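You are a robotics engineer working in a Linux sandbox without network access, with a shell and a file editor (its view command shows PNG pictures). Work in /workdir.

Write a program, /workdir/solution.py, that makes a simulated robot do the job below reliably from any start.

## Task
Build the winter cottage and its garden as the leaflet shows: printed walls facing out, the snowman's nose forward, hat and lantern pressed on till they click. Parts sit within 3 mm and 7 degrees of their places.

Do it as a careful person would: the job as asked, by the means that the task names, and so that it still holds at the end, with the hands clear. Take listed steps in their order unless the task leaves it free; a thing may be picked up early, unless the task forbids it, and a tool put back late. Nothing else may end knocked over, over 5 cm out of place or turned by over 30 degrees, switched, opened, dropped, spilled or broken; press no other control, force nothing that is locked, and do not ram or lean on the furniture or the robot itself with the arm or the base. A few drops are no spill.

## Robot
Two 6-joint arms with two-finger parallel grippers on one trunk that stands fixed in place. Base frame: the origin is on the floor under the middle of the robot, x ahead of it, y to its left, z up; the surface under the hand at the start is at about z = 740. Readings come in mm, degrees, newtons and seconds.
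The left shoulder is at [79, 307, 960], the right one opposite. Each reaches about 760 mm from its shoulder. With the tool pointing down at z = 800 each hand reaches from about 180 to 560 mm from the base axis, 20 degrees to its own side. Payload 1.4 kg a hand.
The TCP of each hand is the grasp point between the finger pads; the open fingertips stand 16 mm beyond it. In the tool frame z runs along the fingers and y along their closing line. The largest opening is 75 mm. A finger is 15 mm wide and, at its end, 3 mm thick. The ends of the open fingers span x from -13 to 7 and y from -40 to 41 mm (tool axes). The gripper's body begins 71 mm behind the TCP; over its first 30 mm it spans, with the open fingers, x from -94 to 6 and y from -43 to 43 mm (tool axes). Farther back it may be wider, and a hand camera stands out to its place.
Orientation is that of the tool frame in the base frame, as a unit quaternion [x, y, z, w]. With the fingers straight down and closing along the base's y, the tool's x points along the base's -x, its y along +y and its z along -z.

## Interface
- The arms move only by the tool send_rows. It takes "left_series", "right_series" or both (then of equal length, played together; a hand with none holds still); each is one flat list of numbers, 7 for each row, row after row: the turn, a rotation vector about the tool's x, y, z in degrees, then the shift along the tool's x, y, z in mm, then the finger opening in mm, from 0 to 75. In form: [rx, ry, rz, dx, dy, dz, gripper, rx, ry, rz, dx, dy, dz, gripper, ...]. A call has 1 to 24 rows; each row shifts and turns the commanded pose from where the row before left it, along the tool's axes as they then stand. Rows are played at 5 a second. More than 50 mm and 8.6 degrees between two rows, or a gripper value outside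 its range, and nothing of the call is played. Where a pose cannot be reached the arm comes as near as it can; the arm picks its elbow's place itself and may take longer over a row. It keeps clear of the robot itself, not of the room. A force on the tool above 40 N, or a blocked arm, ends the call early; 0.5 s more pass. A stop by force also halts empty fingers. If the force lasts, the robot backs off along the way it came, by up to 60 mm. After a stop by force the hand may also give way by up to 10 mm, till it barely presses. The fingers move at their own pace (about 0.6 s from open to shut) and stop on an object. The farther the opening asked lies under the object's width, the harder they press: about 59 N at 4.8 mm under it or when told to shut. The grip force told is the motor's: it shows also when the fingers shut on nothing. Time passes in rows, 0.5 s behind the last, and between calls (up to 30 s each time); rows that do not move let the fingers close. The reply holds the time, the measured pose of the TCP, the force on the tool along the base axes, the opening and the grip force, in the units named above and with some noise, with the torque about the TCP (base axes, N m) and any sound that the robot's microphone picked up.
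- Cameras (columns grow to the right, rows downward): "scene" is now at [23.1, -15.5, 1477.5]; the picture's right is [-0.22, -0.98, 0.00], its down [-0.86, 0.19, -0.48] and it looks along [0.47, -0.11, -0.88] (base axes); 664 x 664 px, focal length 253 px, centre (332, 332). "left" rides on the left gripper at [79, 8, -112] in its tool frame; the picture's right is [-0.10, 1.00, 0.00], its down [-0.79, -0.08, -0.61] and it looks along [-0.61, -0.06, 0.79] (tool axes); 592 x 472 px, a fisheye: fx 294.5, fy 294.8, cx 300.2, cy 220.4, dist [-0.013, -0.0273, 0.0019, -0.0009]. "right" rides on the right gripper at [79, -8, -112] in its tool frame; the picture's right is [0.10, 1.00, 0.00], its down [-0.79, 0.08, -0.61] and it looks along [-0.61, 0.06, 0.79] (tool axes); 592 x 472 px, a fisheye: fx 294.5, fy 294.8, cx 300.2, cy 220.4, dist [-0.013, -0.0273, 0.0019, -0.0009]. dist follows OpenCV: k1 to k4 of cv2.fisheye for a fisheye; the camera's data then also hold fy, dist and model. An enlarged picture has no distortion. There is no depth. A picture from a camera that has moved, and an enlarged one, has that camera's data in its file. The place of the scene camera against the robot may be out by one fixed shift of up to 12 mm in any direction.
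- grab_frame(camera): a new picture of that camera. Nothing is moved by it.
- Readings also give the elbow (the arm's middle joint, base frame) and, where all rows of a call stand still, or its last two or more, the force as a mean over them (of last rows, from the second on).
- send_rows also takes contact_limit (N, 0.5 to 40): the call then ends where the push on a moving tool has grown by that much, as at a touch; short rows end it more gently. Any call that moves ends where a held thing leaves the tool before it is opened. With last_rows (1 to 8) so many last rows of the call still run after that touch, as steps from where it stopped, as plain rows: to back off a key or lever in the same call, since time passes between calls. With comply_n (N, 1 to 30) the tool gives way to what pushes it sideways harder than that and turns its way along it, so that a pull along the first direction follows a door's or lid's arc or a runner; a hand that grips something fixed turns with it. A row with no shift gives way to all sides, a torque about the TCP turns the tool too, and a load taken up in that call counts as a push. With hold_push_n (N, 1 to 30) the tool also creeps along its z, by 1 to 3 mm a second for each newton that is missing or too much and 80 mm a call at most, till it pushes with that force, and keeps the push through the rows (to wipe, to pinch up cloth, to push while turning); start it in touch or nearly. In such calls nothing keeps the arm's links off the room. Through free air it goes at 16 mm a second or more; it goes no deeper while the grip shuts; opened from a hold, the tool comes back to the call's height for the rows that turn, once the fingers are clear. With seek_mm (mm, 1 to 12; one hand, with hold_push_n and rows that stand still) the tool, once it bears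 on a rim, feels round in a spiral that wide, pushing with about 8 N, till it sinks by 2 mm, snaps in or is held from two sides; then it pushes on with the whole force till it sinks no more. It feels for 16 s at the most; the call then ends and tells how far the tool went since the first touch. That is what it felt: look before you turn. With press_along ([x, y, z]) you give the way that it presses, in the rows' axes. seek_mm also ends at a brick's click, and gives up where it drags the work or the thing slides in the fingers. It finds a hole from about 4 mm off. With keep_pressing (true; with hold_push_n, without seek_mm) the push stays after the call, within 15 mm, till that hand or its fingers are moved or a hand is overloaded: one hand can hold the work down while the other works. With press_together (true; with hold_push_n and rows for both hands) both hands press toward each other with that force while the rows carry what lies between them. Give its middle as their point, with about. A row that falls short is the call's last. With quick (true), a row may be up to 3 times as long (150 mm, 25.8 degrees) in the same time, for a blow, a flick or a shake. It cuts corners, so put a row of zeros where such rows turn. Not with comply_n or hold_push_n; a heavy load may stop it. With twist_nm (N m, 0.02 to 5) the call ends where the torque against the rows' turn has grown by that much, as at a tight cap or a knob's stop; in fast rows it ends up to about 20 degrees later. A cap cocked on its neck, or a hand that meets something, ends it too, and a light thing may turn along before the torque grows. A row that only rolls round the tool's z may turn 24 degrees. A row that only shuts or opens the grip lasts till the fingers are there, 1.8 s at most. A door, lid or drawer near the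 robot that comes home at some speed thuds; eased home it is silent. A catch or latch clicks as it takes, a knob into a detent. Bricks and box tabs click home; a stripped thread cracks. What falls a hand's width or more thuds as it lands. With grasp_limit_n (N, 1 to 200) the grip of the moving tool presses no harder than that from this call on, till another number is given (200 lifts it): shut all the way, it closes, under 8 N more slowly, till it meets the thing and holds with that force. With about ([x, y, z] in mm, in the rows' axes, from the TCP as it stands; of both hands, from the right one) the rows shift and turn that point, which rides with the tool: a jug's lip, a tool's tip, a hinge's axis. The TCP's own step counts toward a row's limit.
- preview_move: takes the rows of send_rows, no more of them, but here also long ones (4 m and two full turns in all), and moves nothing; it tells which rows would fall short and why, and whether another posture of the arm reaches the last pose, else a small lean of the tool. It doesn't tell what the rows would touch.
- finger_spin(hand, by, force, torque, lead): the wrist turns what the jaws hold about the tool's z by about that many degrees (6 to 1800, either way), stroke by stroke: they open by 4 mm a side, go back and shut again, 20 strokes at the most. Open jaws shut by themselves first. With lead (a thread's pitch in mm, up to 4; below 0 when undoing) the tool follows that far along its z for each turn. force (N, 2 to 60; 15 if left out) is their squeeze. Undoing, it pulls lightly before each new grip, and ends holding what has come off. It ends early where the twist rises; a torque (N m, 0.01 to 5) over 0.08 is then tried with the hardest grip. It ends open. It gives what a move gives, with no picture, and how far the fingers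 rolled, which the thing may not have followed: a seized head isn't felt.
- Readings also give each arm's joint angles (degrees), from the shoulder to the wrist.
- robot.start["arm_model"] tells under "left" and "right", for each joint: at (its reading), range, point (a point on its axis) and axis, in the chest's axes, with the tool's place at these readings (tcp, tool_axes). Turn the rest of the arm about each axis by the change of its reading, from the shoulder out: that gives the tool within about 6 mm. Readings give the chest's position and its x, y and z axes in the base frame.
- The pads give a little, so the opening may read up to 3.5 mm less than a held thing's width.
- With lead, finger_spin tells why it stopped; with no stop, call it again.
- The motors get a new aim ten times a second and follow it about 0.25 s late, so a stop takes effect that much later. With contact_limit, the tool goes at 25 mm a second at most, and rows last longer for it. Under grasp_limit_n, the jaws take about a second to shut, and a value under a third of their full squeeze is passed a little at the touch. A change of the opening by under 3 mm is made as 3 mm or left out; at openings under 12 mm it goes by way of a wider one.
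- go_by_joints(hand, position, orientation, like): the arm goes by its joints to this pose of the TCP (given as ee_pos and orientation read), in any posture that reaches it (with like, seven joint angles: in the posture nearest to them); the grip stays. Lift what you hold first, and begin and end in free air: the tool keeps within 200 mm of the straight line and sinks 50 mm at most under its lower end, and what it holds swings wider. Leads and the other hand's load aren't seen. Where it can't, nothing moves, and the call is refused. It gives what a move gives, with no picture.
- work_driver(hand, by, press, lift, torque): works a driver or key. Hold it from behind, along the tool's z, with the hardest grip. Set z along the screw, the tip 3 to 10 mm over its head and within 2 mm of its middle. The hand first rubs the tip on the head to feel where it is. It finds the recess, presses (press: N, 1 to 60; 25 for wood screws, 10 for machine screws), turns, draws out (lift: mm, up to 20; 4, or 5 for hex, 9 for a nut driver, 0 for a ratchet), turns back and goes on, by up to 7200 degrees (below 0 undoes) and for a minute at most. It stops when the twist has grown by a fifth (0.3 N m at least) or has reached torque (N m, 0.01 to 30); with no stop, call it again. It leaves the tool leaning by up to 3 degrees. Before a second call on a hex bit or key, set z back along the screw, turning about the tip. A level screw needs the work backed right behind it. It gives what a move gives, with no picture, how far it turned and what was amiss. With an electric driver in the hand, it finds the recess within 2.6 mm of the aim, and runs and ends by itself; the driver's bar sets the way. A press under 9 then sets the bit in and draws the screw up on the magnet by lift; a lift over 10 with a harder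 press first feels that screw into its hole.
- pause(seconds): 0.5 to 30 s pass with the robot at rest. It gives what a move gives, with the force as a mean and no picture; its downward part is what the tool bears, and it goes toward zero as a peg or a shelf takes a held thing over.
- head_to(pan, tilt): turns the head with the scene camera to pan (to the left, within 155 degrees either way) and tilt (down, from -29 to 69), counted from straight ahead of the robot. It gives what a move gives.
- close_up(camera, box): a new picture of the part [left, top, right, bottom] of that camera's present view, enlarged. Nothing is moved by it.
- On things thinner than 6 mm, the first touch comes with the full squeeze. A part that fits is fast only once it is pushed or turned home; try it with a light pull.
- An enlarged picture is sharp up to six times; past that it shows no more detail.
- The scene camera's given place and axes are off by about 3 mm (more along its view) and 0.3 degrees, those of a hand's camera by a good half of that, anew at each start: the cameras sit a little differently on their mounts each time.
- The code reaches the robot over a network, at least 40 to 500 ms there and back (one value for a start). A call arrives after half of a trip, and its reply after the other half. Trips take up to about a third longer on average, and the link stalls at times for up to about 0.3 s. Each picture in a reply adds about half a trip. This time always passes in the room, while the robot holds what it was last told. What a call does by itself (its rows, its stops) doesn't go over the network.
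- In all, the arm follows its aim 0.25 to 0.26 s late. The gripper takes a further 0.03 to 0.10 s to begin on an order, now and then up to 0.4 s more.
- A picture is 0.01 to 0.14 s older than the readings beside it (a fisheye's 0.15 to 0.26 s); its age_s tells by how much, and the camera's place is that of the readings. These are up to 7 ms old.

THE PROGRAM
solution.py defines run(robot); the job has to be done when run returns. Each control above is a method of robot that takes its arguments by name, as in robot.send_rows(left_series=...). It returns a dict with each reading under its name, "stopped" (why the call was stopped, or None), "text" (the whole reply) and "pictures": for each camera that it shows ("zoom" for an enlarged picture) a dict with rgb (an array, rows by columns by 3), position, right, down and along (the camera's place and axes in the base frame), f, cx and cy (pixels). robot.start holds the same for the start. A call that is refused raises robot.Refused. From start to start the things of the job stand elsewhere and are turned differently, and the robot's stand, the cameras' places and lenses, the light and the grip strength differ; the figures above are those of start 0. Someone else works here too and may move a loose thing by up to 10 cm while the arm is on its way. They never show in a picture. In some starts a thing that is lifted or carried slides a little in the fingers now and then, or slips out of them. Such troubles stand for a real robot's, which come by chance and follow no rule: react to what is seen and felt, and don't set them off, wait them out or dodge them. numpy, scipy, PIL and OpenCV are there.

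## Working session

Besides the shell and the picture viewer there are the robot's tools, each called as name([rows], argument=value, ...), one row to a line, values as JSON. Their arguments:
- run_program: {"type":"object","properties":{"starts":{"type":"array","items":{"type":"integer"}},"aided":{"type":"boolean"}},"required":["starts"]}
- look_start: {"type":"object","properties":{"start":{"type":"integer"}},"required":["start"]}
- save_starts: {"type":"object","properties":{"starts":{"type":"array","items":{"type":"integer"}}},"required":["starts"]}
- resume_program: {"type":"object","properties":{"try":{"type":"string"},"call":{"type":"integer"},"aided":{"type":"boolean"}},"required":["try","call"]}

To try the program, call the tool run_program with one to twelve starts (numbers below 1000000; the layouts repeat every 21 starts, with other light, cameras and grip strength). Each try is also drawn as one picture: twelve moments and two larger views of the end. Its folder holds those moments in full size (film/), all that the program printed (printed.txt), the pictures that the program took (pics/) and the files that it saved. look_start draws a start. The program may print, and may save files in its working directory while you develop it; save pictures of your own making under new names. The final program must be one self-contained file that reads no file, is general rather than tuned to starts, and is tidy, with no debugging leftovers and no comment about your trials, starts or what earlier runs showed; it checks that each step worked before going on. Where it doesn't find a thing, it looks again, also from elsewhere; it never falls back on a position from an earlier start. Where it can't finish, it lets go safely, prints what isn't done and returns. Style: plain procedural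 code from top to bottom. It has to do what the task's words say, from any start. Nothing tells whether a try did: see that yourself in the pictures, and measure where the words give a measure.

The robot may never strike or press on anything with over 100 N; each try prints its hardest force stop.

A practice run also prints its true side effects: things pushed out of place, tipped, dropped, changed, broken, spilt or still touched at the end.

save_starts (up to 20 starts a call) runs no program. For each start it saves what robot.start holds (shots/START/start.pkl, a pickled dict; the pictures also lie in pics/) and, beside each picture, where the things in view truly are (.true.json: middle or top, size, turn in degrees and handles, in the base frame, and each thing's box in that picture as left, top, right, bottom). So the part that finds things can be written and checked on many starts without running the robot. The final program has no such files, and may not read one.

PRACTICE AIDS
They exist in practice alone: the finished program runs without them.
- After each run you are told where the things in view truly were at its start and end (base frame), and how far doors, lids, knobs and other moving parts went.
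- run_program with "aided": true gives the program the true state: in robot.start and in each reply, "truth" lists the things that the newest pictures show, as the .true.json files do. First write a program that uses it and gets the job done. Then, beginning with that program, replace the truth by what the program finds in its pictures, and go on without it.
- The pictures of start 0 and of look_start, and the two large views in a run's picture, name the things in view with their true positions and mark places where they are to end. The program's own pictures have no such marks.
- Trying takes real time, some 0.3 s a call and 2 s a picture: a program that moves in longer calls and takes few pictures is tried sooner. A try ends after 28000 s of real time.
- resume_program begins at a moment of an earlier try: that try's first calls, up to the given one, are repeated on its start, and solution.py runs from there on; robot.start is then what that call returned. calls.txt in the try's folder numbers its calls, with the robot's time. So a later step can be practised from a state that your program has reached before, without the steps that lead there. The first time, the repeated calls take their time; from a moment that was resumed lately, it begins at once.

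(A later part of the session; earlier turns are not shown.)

```bash
cd /workdir/runs; cut -c1-150 013_start13/printed.txt | sed -n '12,175p' | grep -v "\[{" | sed 's/  */ /g'
```

```text
[37 81s] [-5.8 6.98 -0.18 -0. -0.01 -0. -3.21 -0.35 1.85 -0. 0. 0. ] [-0.23 -0.38 0.18 -1.21 -1.33 1.85 0.31 0.01 0.13 -0.02 0.03 
[40 90s] CHECKPOINT tea light cpu 9
[40 90s] plan tea light right goal 0.9 [50. 41. 99. 25. 90. 0.]
[43 97s] near tea light 0.7 [0. 3. 0.]
[44 97s] fit tea light share 0.77 n 179 col 0.72 surprise 0.9 d [-0.2 0.7 -0.5] [0.1 0.2 0. ] sd [0.12 0.15 0.24]
[45 100s] miss [0.8 1.2 0.4] [ 0.1 -0.1 -0.2]
[46 102s] miss [0.9 0.6 0.6] [ 0.1 -0. 0. ]
[47 104s] gripped tea light 33.8 16.3
[51 110s] fit base share 0.81 n 474 surprise 1.1 d [ 0.1 0.8 -1. ] [0.1 0.2 0.1]
[51 110s] fit held tea light share 0.67 n 127 col 0.12 surprise 1.0 d [ 0.7 0.3 -0.6] [-0.1 1.3 -0. ] sd [0.16 0.13 0.23]
[52 112s] steer to [0. 0. 7.5 0. ] off [-0.8 -1.8 3.6] [0.0, -0.4, 1.0] 33.8
[53 114s] steer to [0. 0. 7.5 0. ] off [-1.6 0.4 4.8] [4.8, 1.1, -2.4] 33.8
[54 115s] steer to [0. 0. 7.5 0. ] off [-1.9 0.6 3.7] [-5.0, -2.2, -0.6] 33.8
[55 117s] steer to [0. 0. 7.5 0. ] off [-1.6 -0.6 3.9] [-5.8, -2.4, -0.1] 33.8
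[56 119s] steer to [ 0. 0. -3. 0.] off [ 4.6 -0.9 2.9] [-0.8, -1.9, 2.4] 33.8
[57 120s] steer to [0. 0. 7.5 0. ] off [1.8 0.6 6.2] [7.3, 4.3, -0.8] 33.8
[58 122s] steer to [0. 0. 7.5 0. ] off [-0.8 0.7 4.7] [1.9, 1.4, -1.9] 33.8
[59 123s] steer to [0. 0. 7.5 0. ] off [-0.8 -0.5 5.8] [-2.0, -0.9, -3.0] 33.8
[60 125s] steer to [0. 0. 7.5 0. ] off [-0.9 1.3 5.7] [0.5, -0.1, 0.6] 33.8
[61 127s] steer to [ 0. 0. -3. 0.] off [0.5 1.1 0. ] [-3.2, -1.0, 2.7] 33.8
[65 132s] fit tea light share 0.61 n 134 col 0.21 surprise 2.0 d [0. 1.1 1.2] [ 0.3 -0.1 0. ] sd [0.21 0.15 0.28]
[65 132s] RESULT tea light True
[66 133s] CHECKPOINT window gable cpu 11
[66 133s] plan window gable left base 18.5 [ 2. 58. 54. 67. 70. -88.]
[71 149s] fit rack share 0.80 n 1471 surprise 0.7 d [ 1. -1.4 1.4] [ 0. -0.1 0.1]
[72 149s] fit window gable share 0.80 n 172 col 0.00 surprise 0.5 d [0.1 0.1 0.1] [ 0.1 -0.1 0. ] sd [0.04 0.21 0.37]
[73 152s] miss [0.8 0. 2.9] [-0. -0.1 0.1]
[74 154s] miss [ 0.9 -0.1 1.6] [ 0. -0.2 -0.1]
[75 156s] miss [-0.1 0.1 -1. ] [0. 0.1 0.2]
[76 157s] gripped window gable 2.4 34.7
[81 167s] fit base share 0.95 n 746 surprise 0.8 d [ 0.4 0.5 -0.6] [ 0.2 -0.1 -0.1]
[81 167s] fit held window gable share 0.79 n 146 col 0.00 surprise 0.7 d [-1. 0.1 -0.3] [-0.1 -0.1 0.2] sd [0.64 0.1 0.91]
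[82 169s] steer to [ 0. 0. 13.5 0. ] off [ 1.8 -0.5 15.5] [-1.5, 0.6, 0.7] 2.4
[83 170s] steer to [ 0. 0. 13.5 0. ] off [ 0.8 -1.5 15.3] [4.7, -3.1, -0.2] 2.4
[84 172s] steer to [ 0. 0. 13.5 0. ] off [ 0.3 1.3 13.8] [3.7, -4.1, -0.4] 2.4
[85 173s] steer to [ 0. 0. 13.5 0. ] off [-0.2 0.9 13.3] [-3.3, 2.1, 0.4] 2.4
[86 176s] steer to [0. 0. 2. 0.] off [0. 0.6 2.9] [0.4, -0.2, 3.1] 2.4
[87 178s] steer to [ 0. 0. -3. 0.] off [0.1 0.2 0.2] [0.1, 0.0, 3.8] 2.4
[91 183s] fit window gable share 0.83 n 172 col 0.00 surprise 2.0 d [0.3 1. 1.3] [-0.1 -0.4 0.3] sd [0.47 0.05 0.75]
[91 183s] plan window gable right goal 4.5 [ 48. 51. 71. 38. 112. 44.]
[96 198s] fit base share 0.86 n 361 surprise 0.5 d [0.7 0.3 0.1] [ 0.1 -0.1 -0. ]
[97 198s] fit window gable share 0.81 n 276 col 0.00 surprise 0.6 d [ 0.1 -0.2 -0.1] [-0.1 -0. -0. ] sd [0.24 0.04 0.38]
[98 201s] miss [0.4 0.1 0.1] [ 0.1 -0.1 -0.3]
[99 203s] gripped window gable 2.4 34.4
[104 213s] fit base share 0.81 n 636 surprise 1.1 d [ 0. 1.4 -0. ] [ 0.2 0.1 -0. ]
[104 213s] fit held window gable share 0.76 n 216 col 0.00 surprise 0.2 d [-0. 0.3 0.1] [-0. 0.2 -0.1] sd [0.09 0.75 0.81]
[105 215s] steer to [ 0. 0. 13.5 0. ] off [-0.5 -0.3 12.7] [-2.5, -1.4, 0.3] 2.4
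[106 217s] steer to [0. 0. 2. 0.] off [ 0.2 -1.8 9. ] [7.2, 1.4, 4.8] 2.4
[107 219s] steer to [ 0. 0. 13.5 0. ] off [-1.5 2.7 10.8] [6.8, 1.9, -0.7] 2.4
[108 220s] steer to [ 0. 0. 13.5 0. ] off [-0.5 -0.8 14.4] [-15.1, -6.2, -0.7] 2.4
[109 222s] steer to [ 0. 0. 13.5 0. ] off [ 0.6 0.4 10.2] [6.6, 2.1, -0.1] 2.4
[110 224s] steer to [0. 0. 2. 0.] off [-0.1 -0.1 7.7] [2.8, 1.2, 3.7] 2.4
[111 225s] steer to [ 1.3 0. 13. -4. ] off [-1.7 0.1 8. ] [7.8, 2.1, -0.3] 2.4
[112 227s] steer to [ 1.3 0. 13. -4. ] off [-1.7 -0. 8.1] [5.5, 2.6, -0.5] 2.4
[113 228s] steer to [ 1.3 0. 13. -4. ] off [-1.8 -0. 9.3] [5.7, 3.4, -1.2] 2.4
[114 230s] steer to [ 1.3 0. 13. -4. ] off [-1.7 -0.2 8.8] [10.6, 4.4, -0.4] 2.4
[115 235s] steer to [ 0.9 -6.7 7. -4. ] off [-1.8 -0.1 5.9] [-9.8, -2.2, 0.1] 2.4
[116 238s] steer to [-0. 0. -2. 0.] off [-2.6 -0.2 2.2] [-7.8, -4.1, 0.6] 2.4
[120 244s] fit window gable share 0.83 n 276 col 0.00 surprise 1.0 d [-0.5 0.2 0.8] [ 0.3 -0.4 0. ] sd [0.05 0.46 0.62]
[120 244s] RESULT window gable True
[121 245s] CHECKPOINT door gable cpu 13
[121 245s] plan door gable left goal 4.6 [ -2. 48. 74. 58. 60. -92.]
[126 260s] fit rack share 0.76 n 1328 surprise 0.5 d [-0.6 0. -0.1] [ 0.1 -0. -0.1]
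[127 260s] fit door gable share 0.84 n 172 col 0.00 surprise 0.7 d [ 0.1 0.3 -0.1] [ 0. -0. 0.1] sd [0.04 0.25 0.39]
[128 264s] miss [0.7 0.4 0.9] [-0. 0.1 0.1]
[129 266s] gripped door gable 2.4 34.6
[133 273s] fit base share 0.96 n 636 surprise 1.4 d [-0.3 -2.6 1. ] [-0.5 0.1 -0.2]
[133 273s] fit held door gable share 0.85 n 144 col 0.00 surprise 0.4 d [ 0.1 -0. 0.5] [-0.1 0.2 -0. ] sd [0.11 0.75 0.78]
[134 275s] steer to [ 0. 0. 13.5 0. ] off [-2.1 -0.4 13.6] [0.1, 1.2, 0.9] 2.4
[135 277s] steer to [ 0. 0. 13.5 0. ] off [-0.8 -0.5 13.8] [3.1, -0.2, 1.6] 2.4
[136 278s] steer to [ 0. 0. 13.5 0. ] off [-2.4 -2. 10.4] [-6.0, 4.5, -0.6] 2.4
[137 280s] steer to [ 0. 0. 13.5 0. ] off [-1.8 -0.3 8.9] [-5.7, 4.7, -0.7] 2.4
[138 282s] steer to [0. 0. 2. 0.] off [-0.6 -0.3 3.3] [-1.5, 2.0, 1.9] 2.4
[139 284s] steer to [ 0. 0. -3. 0.] off [ 0.5 -0.6 0.3] [4.9, -0.4, 4.0] 2.4
[143 289s] fit door gable share 0.89 n 172 col 0.00 surprise 0.4 d [-0.1 -0.1 0.5] [-0.4 0.3 0.1] sd [0.05 0.49 0.59]
[143 289s] RESULT door gable True
[144 290s] CHECKPOINT side wall 1 cpu 14
[144 290s] plan side wall 1 left base 15.0 [ 7. 33. 104. 43. 80. -83.]
[146 295s] fit rack share 0.79 n 1080 surprise 0.8 d [-0.6 1.7 -0.5] [0.1 0.1 0.2]
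[147 295s] fit side wall 1 share 0.88 n 169 col 0.00 surprise 1.0 d [ 0.3 -0.2 0.3] [ 0. -0.1 0. ] sd [0.04 0.2 0.31]
[148 298s] miss [-0. 0.5 1.2] [0.2 0.1 0.4]
[149 300s] miss [ 0.3 0.8 -0.4] [-0. -0.1 -0. ]
[150 302s] gripped side wall 1 2.4 34.6
[155 311s] fit base share 0.95 n 432 surprise 0.6 d [0.1 0.2 0.2] [0.1 0. 0.1]
[155 311s] fit held side wall 1 share 0.73 n 114 col 0.00 surprise 0.3 d [-0. 0.3 0.1] [ 0.1 -0. 0.4] sd [0.59 0.13 0.99]
[156 313s] steer to [ 0. 0. 13.5 0. ] off [-0.6 -0.3 13.8] [-1.0, -0.2, 1.5] 2.4
[157 315s] steer to [0. 0. 2. 0.] off [0.2 0. 7.9] [0.7, -1.3, 3.0] 2.4
[158 317s] steer to [ 0. 0. 13.5 0. ] off [-0.3 0.9 14.2] [-6.3, 2.9, -2.0] 2.4
[159 318s] steer to [ 0. 0. 13.5 0. ] off [ 1.8 -0.6 13.2] [-6.4, 3.7, 0.5] 2.4
[160 320s] steer to [ 0. 0. 13.5 0. ] off [ 1.2 -0.4 14.4] [4.1, -2.4, -1.1] 2.4
[161 321s] steer to [ 0. 0. 13.5 0. ] off [-1.2 0.8 12.5] [4.5, -3.5, -0.3] 2.4
[162 324s] steer to [0. 0. 2. 0.] off [-1.5 0.5 2.4] [-3.2, 2.9, 1.6] 2.4
[163 325s] steer to [ 0. 0. -3. 0.] off [-1.2 0.1 2.1] [-3.8, 1.8, 3.4] 2.4
[167 330s] fit side wall 1 share 0.81 n 170 col 0.00 surprise 1.1 d [ 0.1 -0.3 1.5] [-0.2 0.7 -0.4] sd [0.29 0.05 0.38]
[167 330s] plan side wall 1 right goal 3.8 [ 46. 59. 56. 51. 104. 44.]
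[172 345s] fit base share 0.81 n 313 surprise 0.2 d [-0.2 0.1 0.1] [0. 0. 0.]
[173 345s] fit side wall 1 share 0.93 n 225 col 0.00 surprise 1.7 d [ 0.3 -0. 0.1] [-0.1 0.4 -0.4] sd [0.35 0.04 0.31]
[174 348s] miss [ 0.6 -0.1 1.4] [ 0.2 0.2 -0.2]
[175 350s] miss [ 0.9 0.2 -1.2] [ 0.2 -0.2 -0.2]
[176 351s] miss [-0.5 -0.1 -1. ] [0. 0.2 0.1]
[177 353s] gripped side wall 1 2.4 34.4
[181 360s] fit base share 0.89 n 266 surprise 0.6 d [-0.9 0.7 -0.3] [ 0.1 0.1 -0. ]
[181 360s] fit held side wall 1 share 0.78 n 141 col 0.00 surprise 1.7 d [1.9 0.3 1.5] [ 0.1 -0.9 0.2] sd [0.72 0.1 0.88]
[182 362s] steer to [-3. 0. 70. 6.] off [-2.2 -0.6 70.2] [-10.8, -4.8, -0.7] 2.4
[183 363s] steer to [-3. 0. 70. 6.] off [-2.9 -0.4 69.4] [-13.2, -5.3, -1.9] 2.4
[184 367s] steer to [ 0. 0. 51. 6.] off [ 2.3 -0.3 52.9] [-0.7, 0.1, 3.0] 2.4
[185 370s] steer to [ 0. 0. 14. 0.] off [ 1.3 0.6 14.8] [1.0, -0.1, 2.4] 2.4
[186 371s] steer to [ 0. 0. 13.5 0. ] off [ 1.2 1. 13.7] [3.6, 2.0, -1.8] 2.4
[187 372s] steer to [ 0. 0. 13.5 0. ] off [ 1.5 0.4 13.9] [1.2, 1.7, -1.8] 2.4
[188 374s] steer to [ 0. 0. 13.5 0. ] off [ 0.5 0.3 14.3] [-0.4, 0.1, -1.6] 2.4
[189 376s] steer to [0. 0. 2. 0.] off [ 1.3 -0.7 3.3] [1.5, 0.3, 2.3] 2.4
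[190 378s] steer to [ 0. 0. -3. 0.] off [ 2. -0.6 -1.4] [0.7, 0.1, 1.5] 2.4
[194 383s] fit side wall 1 share 0.89 n 122 col 0.00 surprise 0.7 d [ 0. -0.1 1.8] [-0.2 0.1 0. ] sd [0.57 0.06 1. ]
[194 383s] RESULT side wall 1 True
[195 384s] CHECKPOINT side wall 2 cpu 16
[195 384s] plan side wall 2 left goal 7.8 [ 7. 41. 89. 53. 110. 98.]
[199 396s] fit rack share 0.81 n 608 surprise 0.8 d [-0. 1.8 -0.4] [ 0.1 0.1 -0.1]
[200 396s] fit side wall 2 share 0.94 n 225 col 0.00 surprise 0.8 d [-0.1 -0. 0.3] [-0.2 -0.1 0. ] sd [0.03 0.24 0.3 ]
[201 400s] miss [0.8 0.7 2.1] [-0.1 -0.2 0.2]
[202 401s] miss [-0.2 0.1 0.1] [ 0.1 -0.1 0.1]
[203 403s] gripped side wall 2 2.4 34.6
[208 412s] fit base share 0.97 n 301 surprise 0.6 d [ 0.6 -0.2 0.7] [-0.1 -0. 0.1]
[208 412s] fit held side wall 2 share 0.87 n 147 col 0.00 surprise 0.4 d [-0. 0.1 0.4] [-0.1 0. -0.1] sd [0.64 0.1 0.75]
[209 414s] steer to [-3. 0. 70. 6.] off [-31.6 21.5 66.1] [-2.6, 2.1, 0.0] 2.4
[210 417s] steer to [-3. 0. 70. 6.] off [-28.5 17.9 80.5] [1.1, -2.2, 0.3] 2.4
[211 419s] steer to [-3. 0. 70. 6.] off [-32.1 20.4 64.3] [6.1, -5.0, -0.3] 2.4
[212 421s] steer to [-3. 0. 70. 6.] off [-28.3 17.8 79.9] [8.2, -6.4, 0.2] 2.4
[213 426s] steer to [ 0. 0. 51. 6.] off [-22.7 15. 53.4] [-3.5, 1.3, 0.6] 2.4
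[214 429s] steer to [ 0. 0. 14. 0.] off [-1.1 2.5 13.9] [8.5, -6.3, 0.4] 2.4
[215 430s] steer to [ 0. 0. 13.5 0. ] off [-1.8 2.2 12.7] [-4.9, 3.8, -0.1] 2.4
[216 432s] steer to [ 0. 0. 13.5 0. ] off [-2. 2.5 13.7] [2.7, -2.8, -0.6] 2.4
[217 434s] steer to [ 0. 0. 13.5 0. ] off [-3.9 3.6 11.1] [-2.1, 1.7, 1.0] 2.4
[218 435s] steer to [ 0. 0. 13.5 0. ] off [-3.8 2.3 12. ] [-12.8, 10.2, -1.8] 2.4
[219 437s] steer to [0. 0. 2. 0.] off [-2.1 2.9 9.5] [-6.1, 3.4, 1.6] 2.4
[220 439s] steer to [ 0. 0. 13.5 0. ] off [-3. 2.5 11.7] [-5.5, 4.3, -0.4] 2.4
[221 440s] steer to [ 0. 0. 13.5 0. ] off [-3.1 3.1 10.1] [-2.3, 2.0, 0.1] 2.4
[222 442s] steer to [ 0. 0. 13.5 0. ] off [-3.3 3.4 12.8] [-1.5, 1.4, -0.7] 2.4
[223 443s] steer to [ 0. 0. 13.5 0. ] off [-2.6 2.3 13.8] [-8.2, 6.9, -0.1] 2.4
[224 446s] steer to [-0. 0. 2. 0.] off [-3.1 2.8 9.8] [-5.3, 3.9, 2.8] 2.4
[225 447s] steer to [ 1.3 0. 13. -4. ] off [ 0.1 2.5 11.8] [8.3, -5.5, 0.1] 2.4
[226 449s] steer to [ 1.3 0. 13. -4. ] off [ 0.9 2.9 11.6] [-3.2, 2.9, -0.5] 2.4
[227 450s] steer to [ 1.3 0. 13. -4. ] off [ 1.8 3.1 12.1] [7.8, -4.8, 0.8] 2.4
[228 452s] steer to [ 1.3 0. 13. -4. ] off [ 1.6 2.8 12. ] [8.0, -5.3, 0.2] 2.4
[229 457s] steer to [ 0.9 -6.7 7. -4. ] off [ 3.1 1.4 12. ] [-5.2, 6.7, -1.0] 2.4
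[230 460s] steer to [-0. 0. -2. 0.] off [2.1 1.8 9.6] [-6.9, 5.1, 1.6] 2.4
[231 462s] steer to [ 0. 0. 13.5 0. ] off [ 2.2 0.4 19.3] [-6.7, 5.5, -1.7] 2.4
[232 463s] steer to [ 0. 0. 13.5 0. ] off [ 1.2 0.9 14.7] [-5.9, 5.3, -1.6] 2.4
[233 465s] steer to [ 0. 0. 13.5 0. ] off [ 1.4 -1.8 13.1] [6.6, -4.7, -0.8] 2.4
[234 466s] steer to [ 0. 0. 13.5 0. ] off [ 2.2 -1. 13.7] [-0.9, 1.3, -1.3] 2.4
[235 469s] steer to [0. 0. 2. 0.] off [ 2.1 -2.5 10.5] [7.0, -4.5, 1.4] 2.4
[236 470s] steer to [-1.3 0. 13. 4. ] off [-4.4 3.9 23.5] [-3.4, 1.7, -0.3] 2.4
```

```bash
cd /workdir/runs; f(){ grep -v "\[{" $1/printed.txt | cut -c1-150 | sed 's/  */ /g; s/steer to/st/; s/surprise/su/; s/share/sh/; s/\[ /[/g'; }; f 013_start15 | sed -n '14,100p'
```

```text
[39 94s] plan snowman body right goal 3.3 [-5. 72. 43. 30. 87. -4.]
[41 98s] near snowman body 0.77 [3. 0. 0.]
[42 98s] fit snowman body sh 0.72 n 192 col 0.77 su 0.6 d [-0.8 0. -0.6] [-0.1 0.2 -0. ] sd [0.37 0.04 0.28]
[43 101s] miss [2.1 0.1 4.1] [0.1 -0.5 -0. ]
[44 103s] miss [-3.9 -0.3 -4.6] [-0.3 1. 0.1]
[45 104s] miss [4.4 0.3 4.3] [0. -0.8 -0. ]
[46 106s] miss [0.3 -1.8 -2.5] [-0.4 -0.2 0. ]
[47 107s] gripped snowman body 27.5 23.4
[51 114s] fit base sh 0.89 n 589 su 0.7 d [0.3 -0.4 -0.3] [-0.1 -0. 0.1]
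[51 114s] fit held snowman body sh 0.76 n 186 col 0.17 su 2.5 d [2.2 1.9 1.7] [1.5 -2.6 0. ] sd [0.28 0.17 0.12]
[52 116s] st [0. 0. 13.5 0. ] off [2.3 1.3 15.1] [-0.3, 0.5, 2.3] 27.5
[53 118s] st [0. 0. 13.5 0. ] off [2.2 0.2 14.9] [3.0, 1.8, -1.6] 27.5
[54 119s] st [0. 0. 13.5 0. ] off [2. -0.9 14.8] [3.2, 0.3, -2.5] 27.5
[55 120s] st [0. 0. 13.5 0. ] off [0.7 -1.2 14. ] [4.8, 1.6, -3.9] 27.5
[56 123s] st [0. -0. 2. 0.] off [2. 0. 2.] [-0.5, -0.9, 2.2] 27.5
[57 124s] st [0. 0. -3. 0.] off [3.2 -0.1 -0.7] [0.8, 0.3, 3.7] 27.5
[61 130s] fit snowman body sh 0.71 n 156 col 0.03 su 1.7 d [0.5 -0.9 0.9] [0.1 -0.2 0. ] sd [0.32 0.19 0.26]
[61 130s] RESULT snowman body True
[62 131s] CHECKPOINT lamp post cpu 10
[62 131s] plan lamp post left goal 0.6 [58. 48. 83. 39. 88. -12.]
[67 145s] near lamp post 0.54 [-3. -3. 0.]
[68 145s] fit lamp post sh 0.57 n 206 col 0.57 su 2.0 d [-0.4 2.6 -1.5] [0.1 0.2 0. ] sd [0.09 0.35 0.55]
[69 148s] miss [-1.4 0.3 -1. ] [0.3 -0.2 -0.1]
[70 150s] miss [0.7 -1.8 1.9] [-0.4 0. -0.1]
[71 152s] miss [-1.5 2.9 -2.7] [0.5 0.3 0.2]
[72 153s] miss [0.2 0.2 0.9] [0.1 0. 0.1]
[73 154s] gripped lamp post 9.6 30.5
[77 160s] fit base sh 0.98 n 460 su 1.1 d [0.2 0.3 -1.6] [0.2 0.1 -0. ]
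[77 160s] fit held lamp post sh 0.72 n 94 col 0.50 su 0.6 d [-0.7 -0.1 0.5] [-0.3 -0.4 0. ] sd [0.36 0.37 0.56]
[77 160s] []
[78 162s] st [0. 0. 13.5 0. ] off [3.1 -0.4 16.1] [-2.0, 0.2, 1.3] 9.6
[79 164s] st [0. 0. 13.5 0. ] off [-0.2 -0.7 13.1] [3.4, -3.5, 0.7] 9.6
[80 166s] st [0. 0. 2. 0.] off [-0.8 -0.5 7.9] [-2.9, 2.5, 4.2] 9.6
[81 167s] st [0. 0. 13.5 0. ] off [-1.1 0.8 11.9] [-5.0, 5.3, 0.3] 9.6
[82 169s] st [0. 0. 13.5 0. ] off [-0.4 -0.6 14.1] [-0.1, 1.1, 0.4] 9.6
[83 171s] st [-0. -0. 2. 0.] off [-1.5 -0.6 9.1] [-2.8, 2.0, 4.7] 9.6
[84 173s] st [1.3 0. 13. -4. ] off [-0. -0.2 10.6] [6.2, -5.8, -0.3] 9.6
[85 178s] st [0.9 -6.7 7. -4. ] off [0.8 -1.4 4. ] [0.1, 1.8, -1.6] 9.6
[86 181s] st [-0. 0. -2. 0.] off [0.2 0.7 0. ] [-5.5, 4.9, 1.2] 9.6
[90 186s] fit lamp post sh 0.71 n 168 col 0.59 su 1.6 d [0.6 0.7 1.4] [-0.5 -0.1 -0. ] sd [0.29 0.3 0.65]
[90 186s] []
[90 186s] RESULT lamp post True
[91 187s] CHECKPOINT lantern cpu 11
[91 187s] plan lantern right goal 10.5 [19. 34. 120. 27. 77. 85.]
[96 201s] near lantern 0.58 [0. -3. 0.]
[97 201s] fit lantern sh 0.61 n 121 col 0.73 su 0.4 d [-0.5 0.2 -0.2] [0. 0. 0.9] sd [0.12 0.16 0.53]
[98 204s] miss [0.2 -1.6 -0. ] [0.1 0.1 -0.1]
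[99 206s] miss [0.9 -0.2 0.1] [-0. -0.1 -0.3]
[100 207s] gripped lantern 15.7 40.0
[105 216s] fit base sh 0.91 n 329 su 0.9 d [-1.1 -0.3 0.3] [0.2 0.1 -0. ]
[105 216s] fit lamp post sh 0.50 n 49 col 0.00 su 0.8 d [0.2 -0.3 0. ] [0.1 0.1 -0. ] sd [0.42 0.3 0.07]
[105 216s] fit held lantern sh 0.69 n 74 col 0.34 su 1.4 d [-0.2 -0.5 0.5] [-0.1 -2.6 -0. ] sd [0.56 0.39 0.16]
[105 216s] []
[106 218s] st [0. 0. 9. 0.] off [0.6 -0.9 9.7] [0.2, -1.2, 3.4] 15.7
[107 219s] st [0. 0. 9. 0.] off [1.8 -0.4 10.4] [0.4, -0.7, 1.0] 15.7
[108 220s] st [0. 0. 9. 0.] off [0.5 1.4 8.7] [-1.3, -1.3, 2.8] 15.7
[109 222s] st [0. 0. 9. 0.] off [0.7 0.9 9.7] [1.6, 1.9, -2.5] 15.7
[110 224s] st [0. 0. -2.5 0. ] off [1.1 -0.2 0.5] [-1.8, -0.1, 3.7] 15.7
[111 228s] st [0 0 -1 0] off [1.7 -0.6 1.5] [-2.0, -2.2, -3.1] 15.7
[112 232s] TEXT heard: snap
[112 232s] st [0 0 -1 0] off [1. 1.6 -0.8] [-2.5, -2.9, 3.6] 15.7
[113 236s] st [0 0 -1 0] off [2.2 0.2 0.7] [-1.5, -1.1, -1.1] 15.7
[113 236s] clicked False
[117 241s] fit lantern sh 0.65 n 88 col 0.76 su 1.7 d [-0.5 0.8 -0.9] [0.1 -0.4 -0. ] sd [0.45 0.3 0.09]
[117 241s] []
[117 241s] RESULT lantern True
[118 242s] CHECKPOINT snowman head cpu 12
[118 242s] plan snowman head right goal 4.1 [54. 43. 97. 40. 95. 98.]
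[121 248s] near snowman head 0.68 [0. 0. 0.]
[122 248s] fit snowman head sh 0.63 n 75 col 0.70 su 0.7 d [-0.5 -0.9 -0.4] [-0.1 0. 0.5] sd [0.31 0.25 0.64]
[123 251s] miss [-0.1 0.1 1. ] [-0. -0. 0.3]
[124 252s] gripped snowman head 20.0 22.9
[129 262s] fit base sh 0.95 n 426 su 0.7 d [0.2 0.5 -0.6] [0. 0.1 0.1]
[129 262s] fit snowman body sh 0.82 n 118 col 0.43 su 0.9 d [0.4 0.2 0. ] [0. -0.1 -0. ] sd [0.06 0.09 0.1 ]
[129 262s] fit held snowman head sh 0.57 n 57 col 0.54 su 0.9 d [-0.7 -0.5 -0. ] [-1.6 -0.1 0. ] sd [0.16 0.71 0.78]
[130 264s] st [0. 0. 27.5 0. ] off [1.8 0.4 27.8] [-4.0, -1.0, 0.3] 20.0
[131 265s] st [0. 0. 27.5 0. ] off [1.4 -0.7 28.4] [1.9, 2.2, -0.6] 20.0
[132 266s] st [0. 0. 27.5 0. ] off [-2.4 -1.6 27.7] [5.1, 3.2, -0.3] 20.0
[133 268s] st [0. 0. 27.5 0. ] off [1. -0.2 27.7] [5.0, 1.5, -1.0] 20.0
[134 270s] st [0. 0. 16. 0.] off [1.3 -2.6 22.4] [0.6, -0.4, 5.0] 20.0
[135 272s] st [0. 0. 27.5 0. ] off [-0.8 1.8 25.4] [4.7, 1.5, -0.6] 20.0
[136 273s] st [0. 0. 27.5 0. ] off [-0.9 0.4 24.9] [-0.4, 0.3, 0.0] 20.0
[137 274s] st [0. 0. 27.5 0. ] off [-0.3 2.4 27.4] [-0.5, -1.4, -1.6] 20.0
[138 276s] st [0. 0. 27.5 0. ] off [-1.5 0.8 26.9] [-4.9, -1.9, -0.3] 20.0
[139 278s] st [0. 0. 16. 0.] off [0.6 -1. 23.2] [-3.2, -2.6, 4.6] 20.0
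[140 280s] st [0. 0. 32. 0.] off [0.5 -0.1 32.3] [4.3, 1.5, -1.3] 20.0
[142 280s] fit base sh 0.97 n 432 su 1.0 d [0.5 0.1 0.9] [0.1 -0.2 0. ]
```

View /workdir/runs/013_start15/film.png

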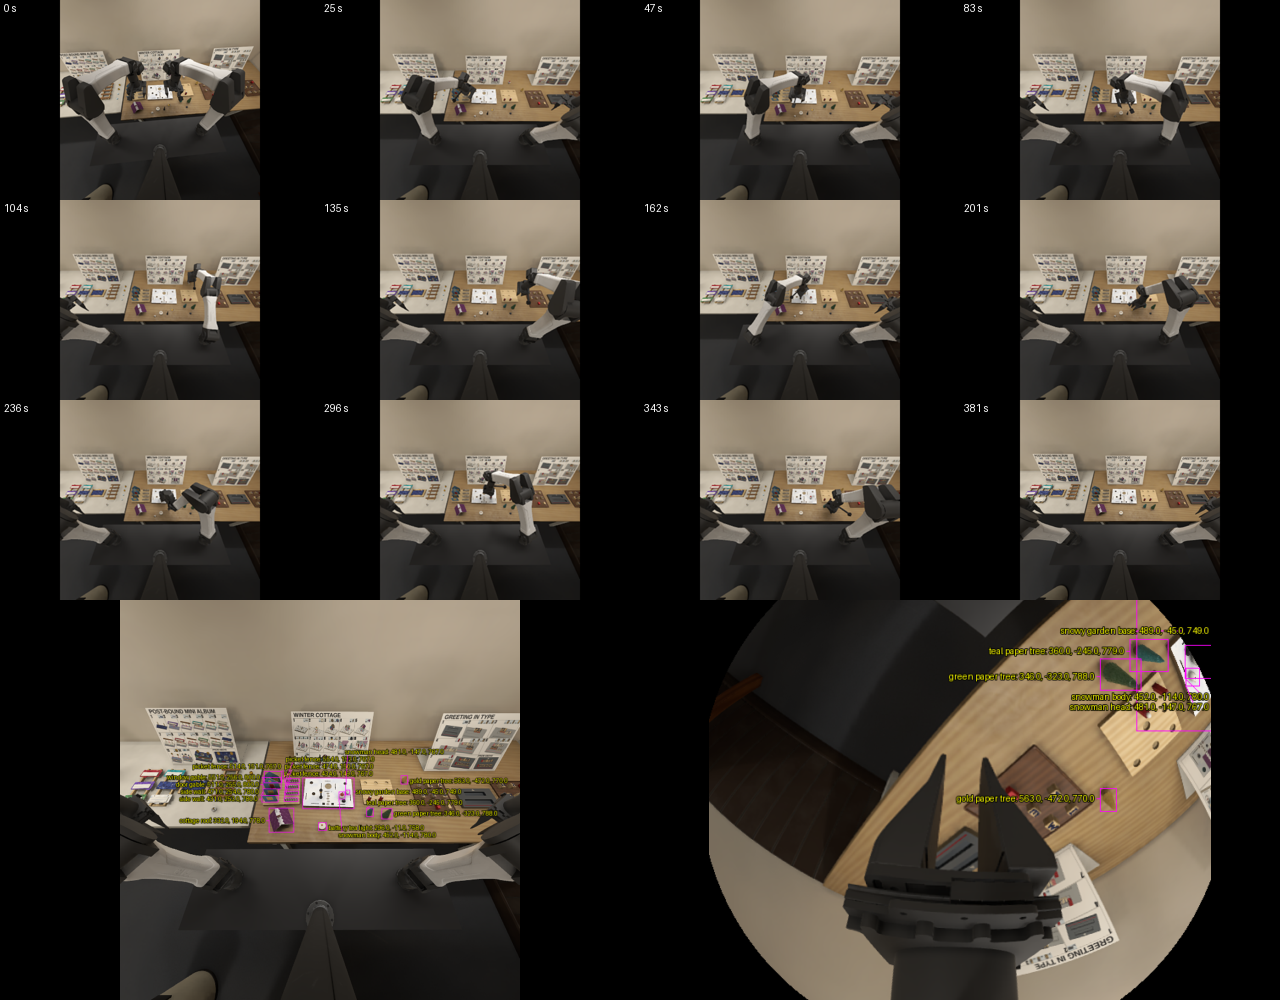

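```bash
cd /workdir/dev; cat e4.py e5.py e6.py | head -150; ls ../runs/008_start13 ../runs/009_start0 | head -30; python3 -c "import mujoco" ; python3 -c "import numba"; which gcc cc
```

```text
def run(robot):
    x=X(robot)
    x.go('left',pose(turn('z',55)@DOWN,(200,500,1000)))
    robot.head_to(pan=-10,tilt=55)
    p=x.frame('scene')
    h='right'
    P=np.array([380,-60,1000.])
    v=P+np.array([0,-80,0])-p['position'];v/=np.linalg.norm(v)
    z=np.array([0,1.,0]);z-=v*(z@v);z/=np.linalg.norm(z)
    def shot(R,w,tag):
        T=pose(R,P)
        print(tag,inverse(h,T))
        x.go(h,T,w=w); x.go(h,T,n=3)
        c=project(p,P-60*R[:,2]);hw=p['f']*0.27
        x.zoom('scene',[c[0]-hw,c[1]-hw,c[0]+hw,c[1]+hw],tag)
    Rx=np.array([-v,np.cross(z,-v),z]).T
    Ry=np.array([np.cross(-v,z),-v,z]).T
    if abs(inverse(h,pose(Ry,P))[5])>115: Ry=Ry@turn('z',180)
    shot(Ry,75,'side')
    shot(Rx,75,'top')
    x.frame(h,'open')
    shot(Rx,0,'topshut')
    x.frame(h,'shut')
    x.zoom(h,[240,130,360,250],'shut')
    robot.head_to(pan=100,tilt=0)
    x.frame('scene')
    x.go(h,pose(DOWN,(330,-250,950)),w=75)
    rng=np.random.default_rng(0)
    B=np.array([470,-60,758.])
    for h in ['right','left']:
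        k=0
        while k<14:
            P=B+[rng.uniform(-70,70),rng.uniform(-80,80),0]
            T=tool_at(h,P,rng.uniform(0,40),rng.uniform(-100,100),rng.uniform(-35,35),(20,0,rng.uniform(90,130)))
            q=inverse(h,T)
            if q is None or np.any(q<JOINT_RANGE[:,0]+6) or np.any(q>JOINT_RANGE[:,1]-6) or q[2]<35 or T[2,3]<850: continue
            q0=inverse(h,x.cmd[h]);rows=[]
            n=int(np.ceil(max(np.abs(q-q0).max()/5.5,np.linalg.norm(T[:3,3]-x.cmd[h][:3,3])/30)))
            A=x.cmd[h]
            for i in range(1,n+1):
                Q=forward(h,q0+(q-q0)*i/n);Q[2,3]+=40*np.sin(np.pi*i/n);rows+=rows_to(A,Q,75);A=Q
            x.cmd[h]=A
            for i in range(0,len(rows),168): x.keep('go',robot.send_rows(**{h+'_series':rows[i:i+168]}))
            x.frame(h,'cal');k+=1
        U=x.cmd[h].copy();U[2,3]=950;x.go(h,U)
        x.go(h,pose(turn('z',SIDE[h]*55)@DOWN,(200,SIDE[h]*500,1000)))
        if h=='right': x.go('left',pose(DOWN,(330,150,980)))
    x.save()
def run(robot):
    x=X(robot);print('T0',time.time())
    try: exp(robot,x)
    finally: x.save();print('T1',time.time())
def exp(robot,x):
    T0={'right':tool_at('right',(470,-130,830),15,40,0),'left':tool_at('left',(440,170,930),25,-30,0)}
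    q={h:inverse(h,T0[h]) for h in SIDE}
    def send(path,tag):
        ser={}
        for h in SIDE:
            rows=[]
            for qq in path[h]:
                Q=forward(h,qq);rows+=rows_to(x.cmd[h],Q,75,1);x.cmd[h]=Q
            ser[h+'_series']=rows
        return x.keep(tag,robot.send_rows(**ser))
    for h in SIDE:
        U=T0[h].copy();U[2,3]=960
        x.go(h,U);x.go(h,T0[h])
    rng=np.random.default_rng(1)
    t0=time.time()
    for step,n in [(0.15,18),(0.4,8)]:
        for sg in (1,-1):
            for i in range(n):
                for h in SIDE: q[h]=q[h]+sg*step*np.array([1,-1,1,-1,1,-1])
                send({h:[q[h]] for h in SIDE},'stair%g'%step)
                if step==0.4 and i<5: x.frame('right','pic')
    print(time.time()-t0,x.last['t'])
    q0={h:q[h].copy() for h in SIDE}
    for i in range(24):
        n=[1,4][i%2]
        path={}
        for h in SIDE:
            tg=q0[h]+rng.uniform(-1,1,6)*[1.2,1.8,1.8,1.5,1.5,1.5]
            path[h]=[q[h]+(tg-q[h])*(k+1)/n for k in range(n)];q[h]=tg
        send(path,'rand%d'%n)
        if i%4==0:
            x.frame('right','pic')
        if i%8==0:
            x.keep('wait',robot.pause(seconds=1));x.frame('right','pic')
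    print(time.time()-t0,x.last['t'])
    for i in range(8):
        path={}
        for h in SIDE:
            tg=q0[h]+rng.uniform(-1,1,6)*0.7
            amp=np.array([0.5,1.2,-1.2,0.9,0.9,0.9])*1.3
            if i%2: path[h]=[tg+amp*(-1)**k*(1-k/10) for k in range(11)]
            else: path[h]=[tg+amp*(-1)**(k//2)*(1-(k//2)/7) for k in range(15)]
            q[h]=tg
        send(path,'dither%d'%(i%2))
    print(time.time()-t0,x.last['t'])
    x.save()
def run(robot):
    x=X(robot)
    def show(tag,r,h):
        T=read_pose(r,h)
        print(tag,'t',r['t'],'pos',T[:3,3],'cmd-read',(x.cmd[h][:3,3]-T[:3,3]).round(1),'F',r[h+'_contact_force'],'w',r[h+'_width'],r[h+'_grip_force'],r['stopped'])
    def zz(P,hw=45):
        c=project(robot.start['pictures']['scene'],P)
        x.zoom('scene',[c[0]-hw,c[1]-hw,c[0]+hw,c[1]+hw])
    try:
        h='left'
        zz((540,140,760))
        R=turn('z',-10)@turn('y',-25)@DOWN
        x.go(h,pose(R,(500,262,900)),w=0)
        r=x.go(h,pose(R,(500,262,775)));show('hover',r,h)
        for z in (765,755,745,735):
            r=x.go(h,pose(R,(500,262,z)),n=2);show('press%d'%z,r,h)
        r=x.go(h,pose(R,(500,262,765)),n=2);show('up',r,h)
        for y in (250,240,230,220,210):
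            r=x.go(h,pose(R,(500,y,765)),n=2);show('push%d'%y,r,h)
        r=x.go(h,pose(R,(500,262,765)),n=3);show('back',r,h)
        r=x.go(h,pose(R,(500,262,790)),n=3);show('up',r,h)
        r=x.go(h,pose(R,(500,262,730)),n=12,contact_limit=8);show('contact',r,h);print(r['text'])
        r=x.keep('p',robot.pause(seconds=1));show('pause',r,h)
        B=x.cmd[h].copy();B[2,3]+=60
        r=x.go(h,B,n=4);show('up60',r,h)
        B=pose(R,(500,262,860));x.cmd[h]=B
        r=x.keep('j',robot.go_by_joints(hand=h,position=list(B[:3,3]),orientation=list(Rotation.from_matrix(R).as_quat())));show('joints',r,h);print(r['text'])
        B=pose(R,(500,262,880));r=x.go(h,B);show('up20',r,h)
        B=pose(R,(500,262,860));r=x.go(h,B);show('down20',r,h)
        x.go(h,pose(turn('z',20)@DOWN,(300,450,1000)))
        zz((540,140,760))
        h='right'
        R=turn('z',10)@turn('y',-25)@DOWN
        x.go(h,pose(R,(415,-60,900)),w=0)
        r=x.go(h,pose(R,(415,-60,765)));show('hover',r,h)
        for X_ in (425,435,445,455):
            r=x.go(h,pose(R,(X_,-60,765)),n=2);show('push%d'%X_,r,h)
        r=x.go(h,pose(R,(415,-60,765)),n=2)
        x.go(h,pose(R,(415,-60,900)))
        x.go(h,pose(turn('z',-55)@DOWN,(200,-500,1000)))
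        zz((530,-130,760),60)
    finally: x.save()
../runs/008_start13:
calls.txt
film
film.png
log.pkl
pics
printed.txt
solution.py

../runs/009_start0:
calls.txt
film
film.png
log.pkl
pics
printed.txt
solution.pyTraceback (most recent call last):
  File "<string>", line 1, in <module>
    import numba
ModuleNotFoundError: No module named 'numba'
which: no gcc in (/usr/local/sbin:/usr/local/bin:/usr/sbin:/usr/bin:/sbin:/bin)
which: no cc in (/usr/local/sbin:/usr/local/bin:/usr/sbin:/usr/bin:/sbin:/bin)
```

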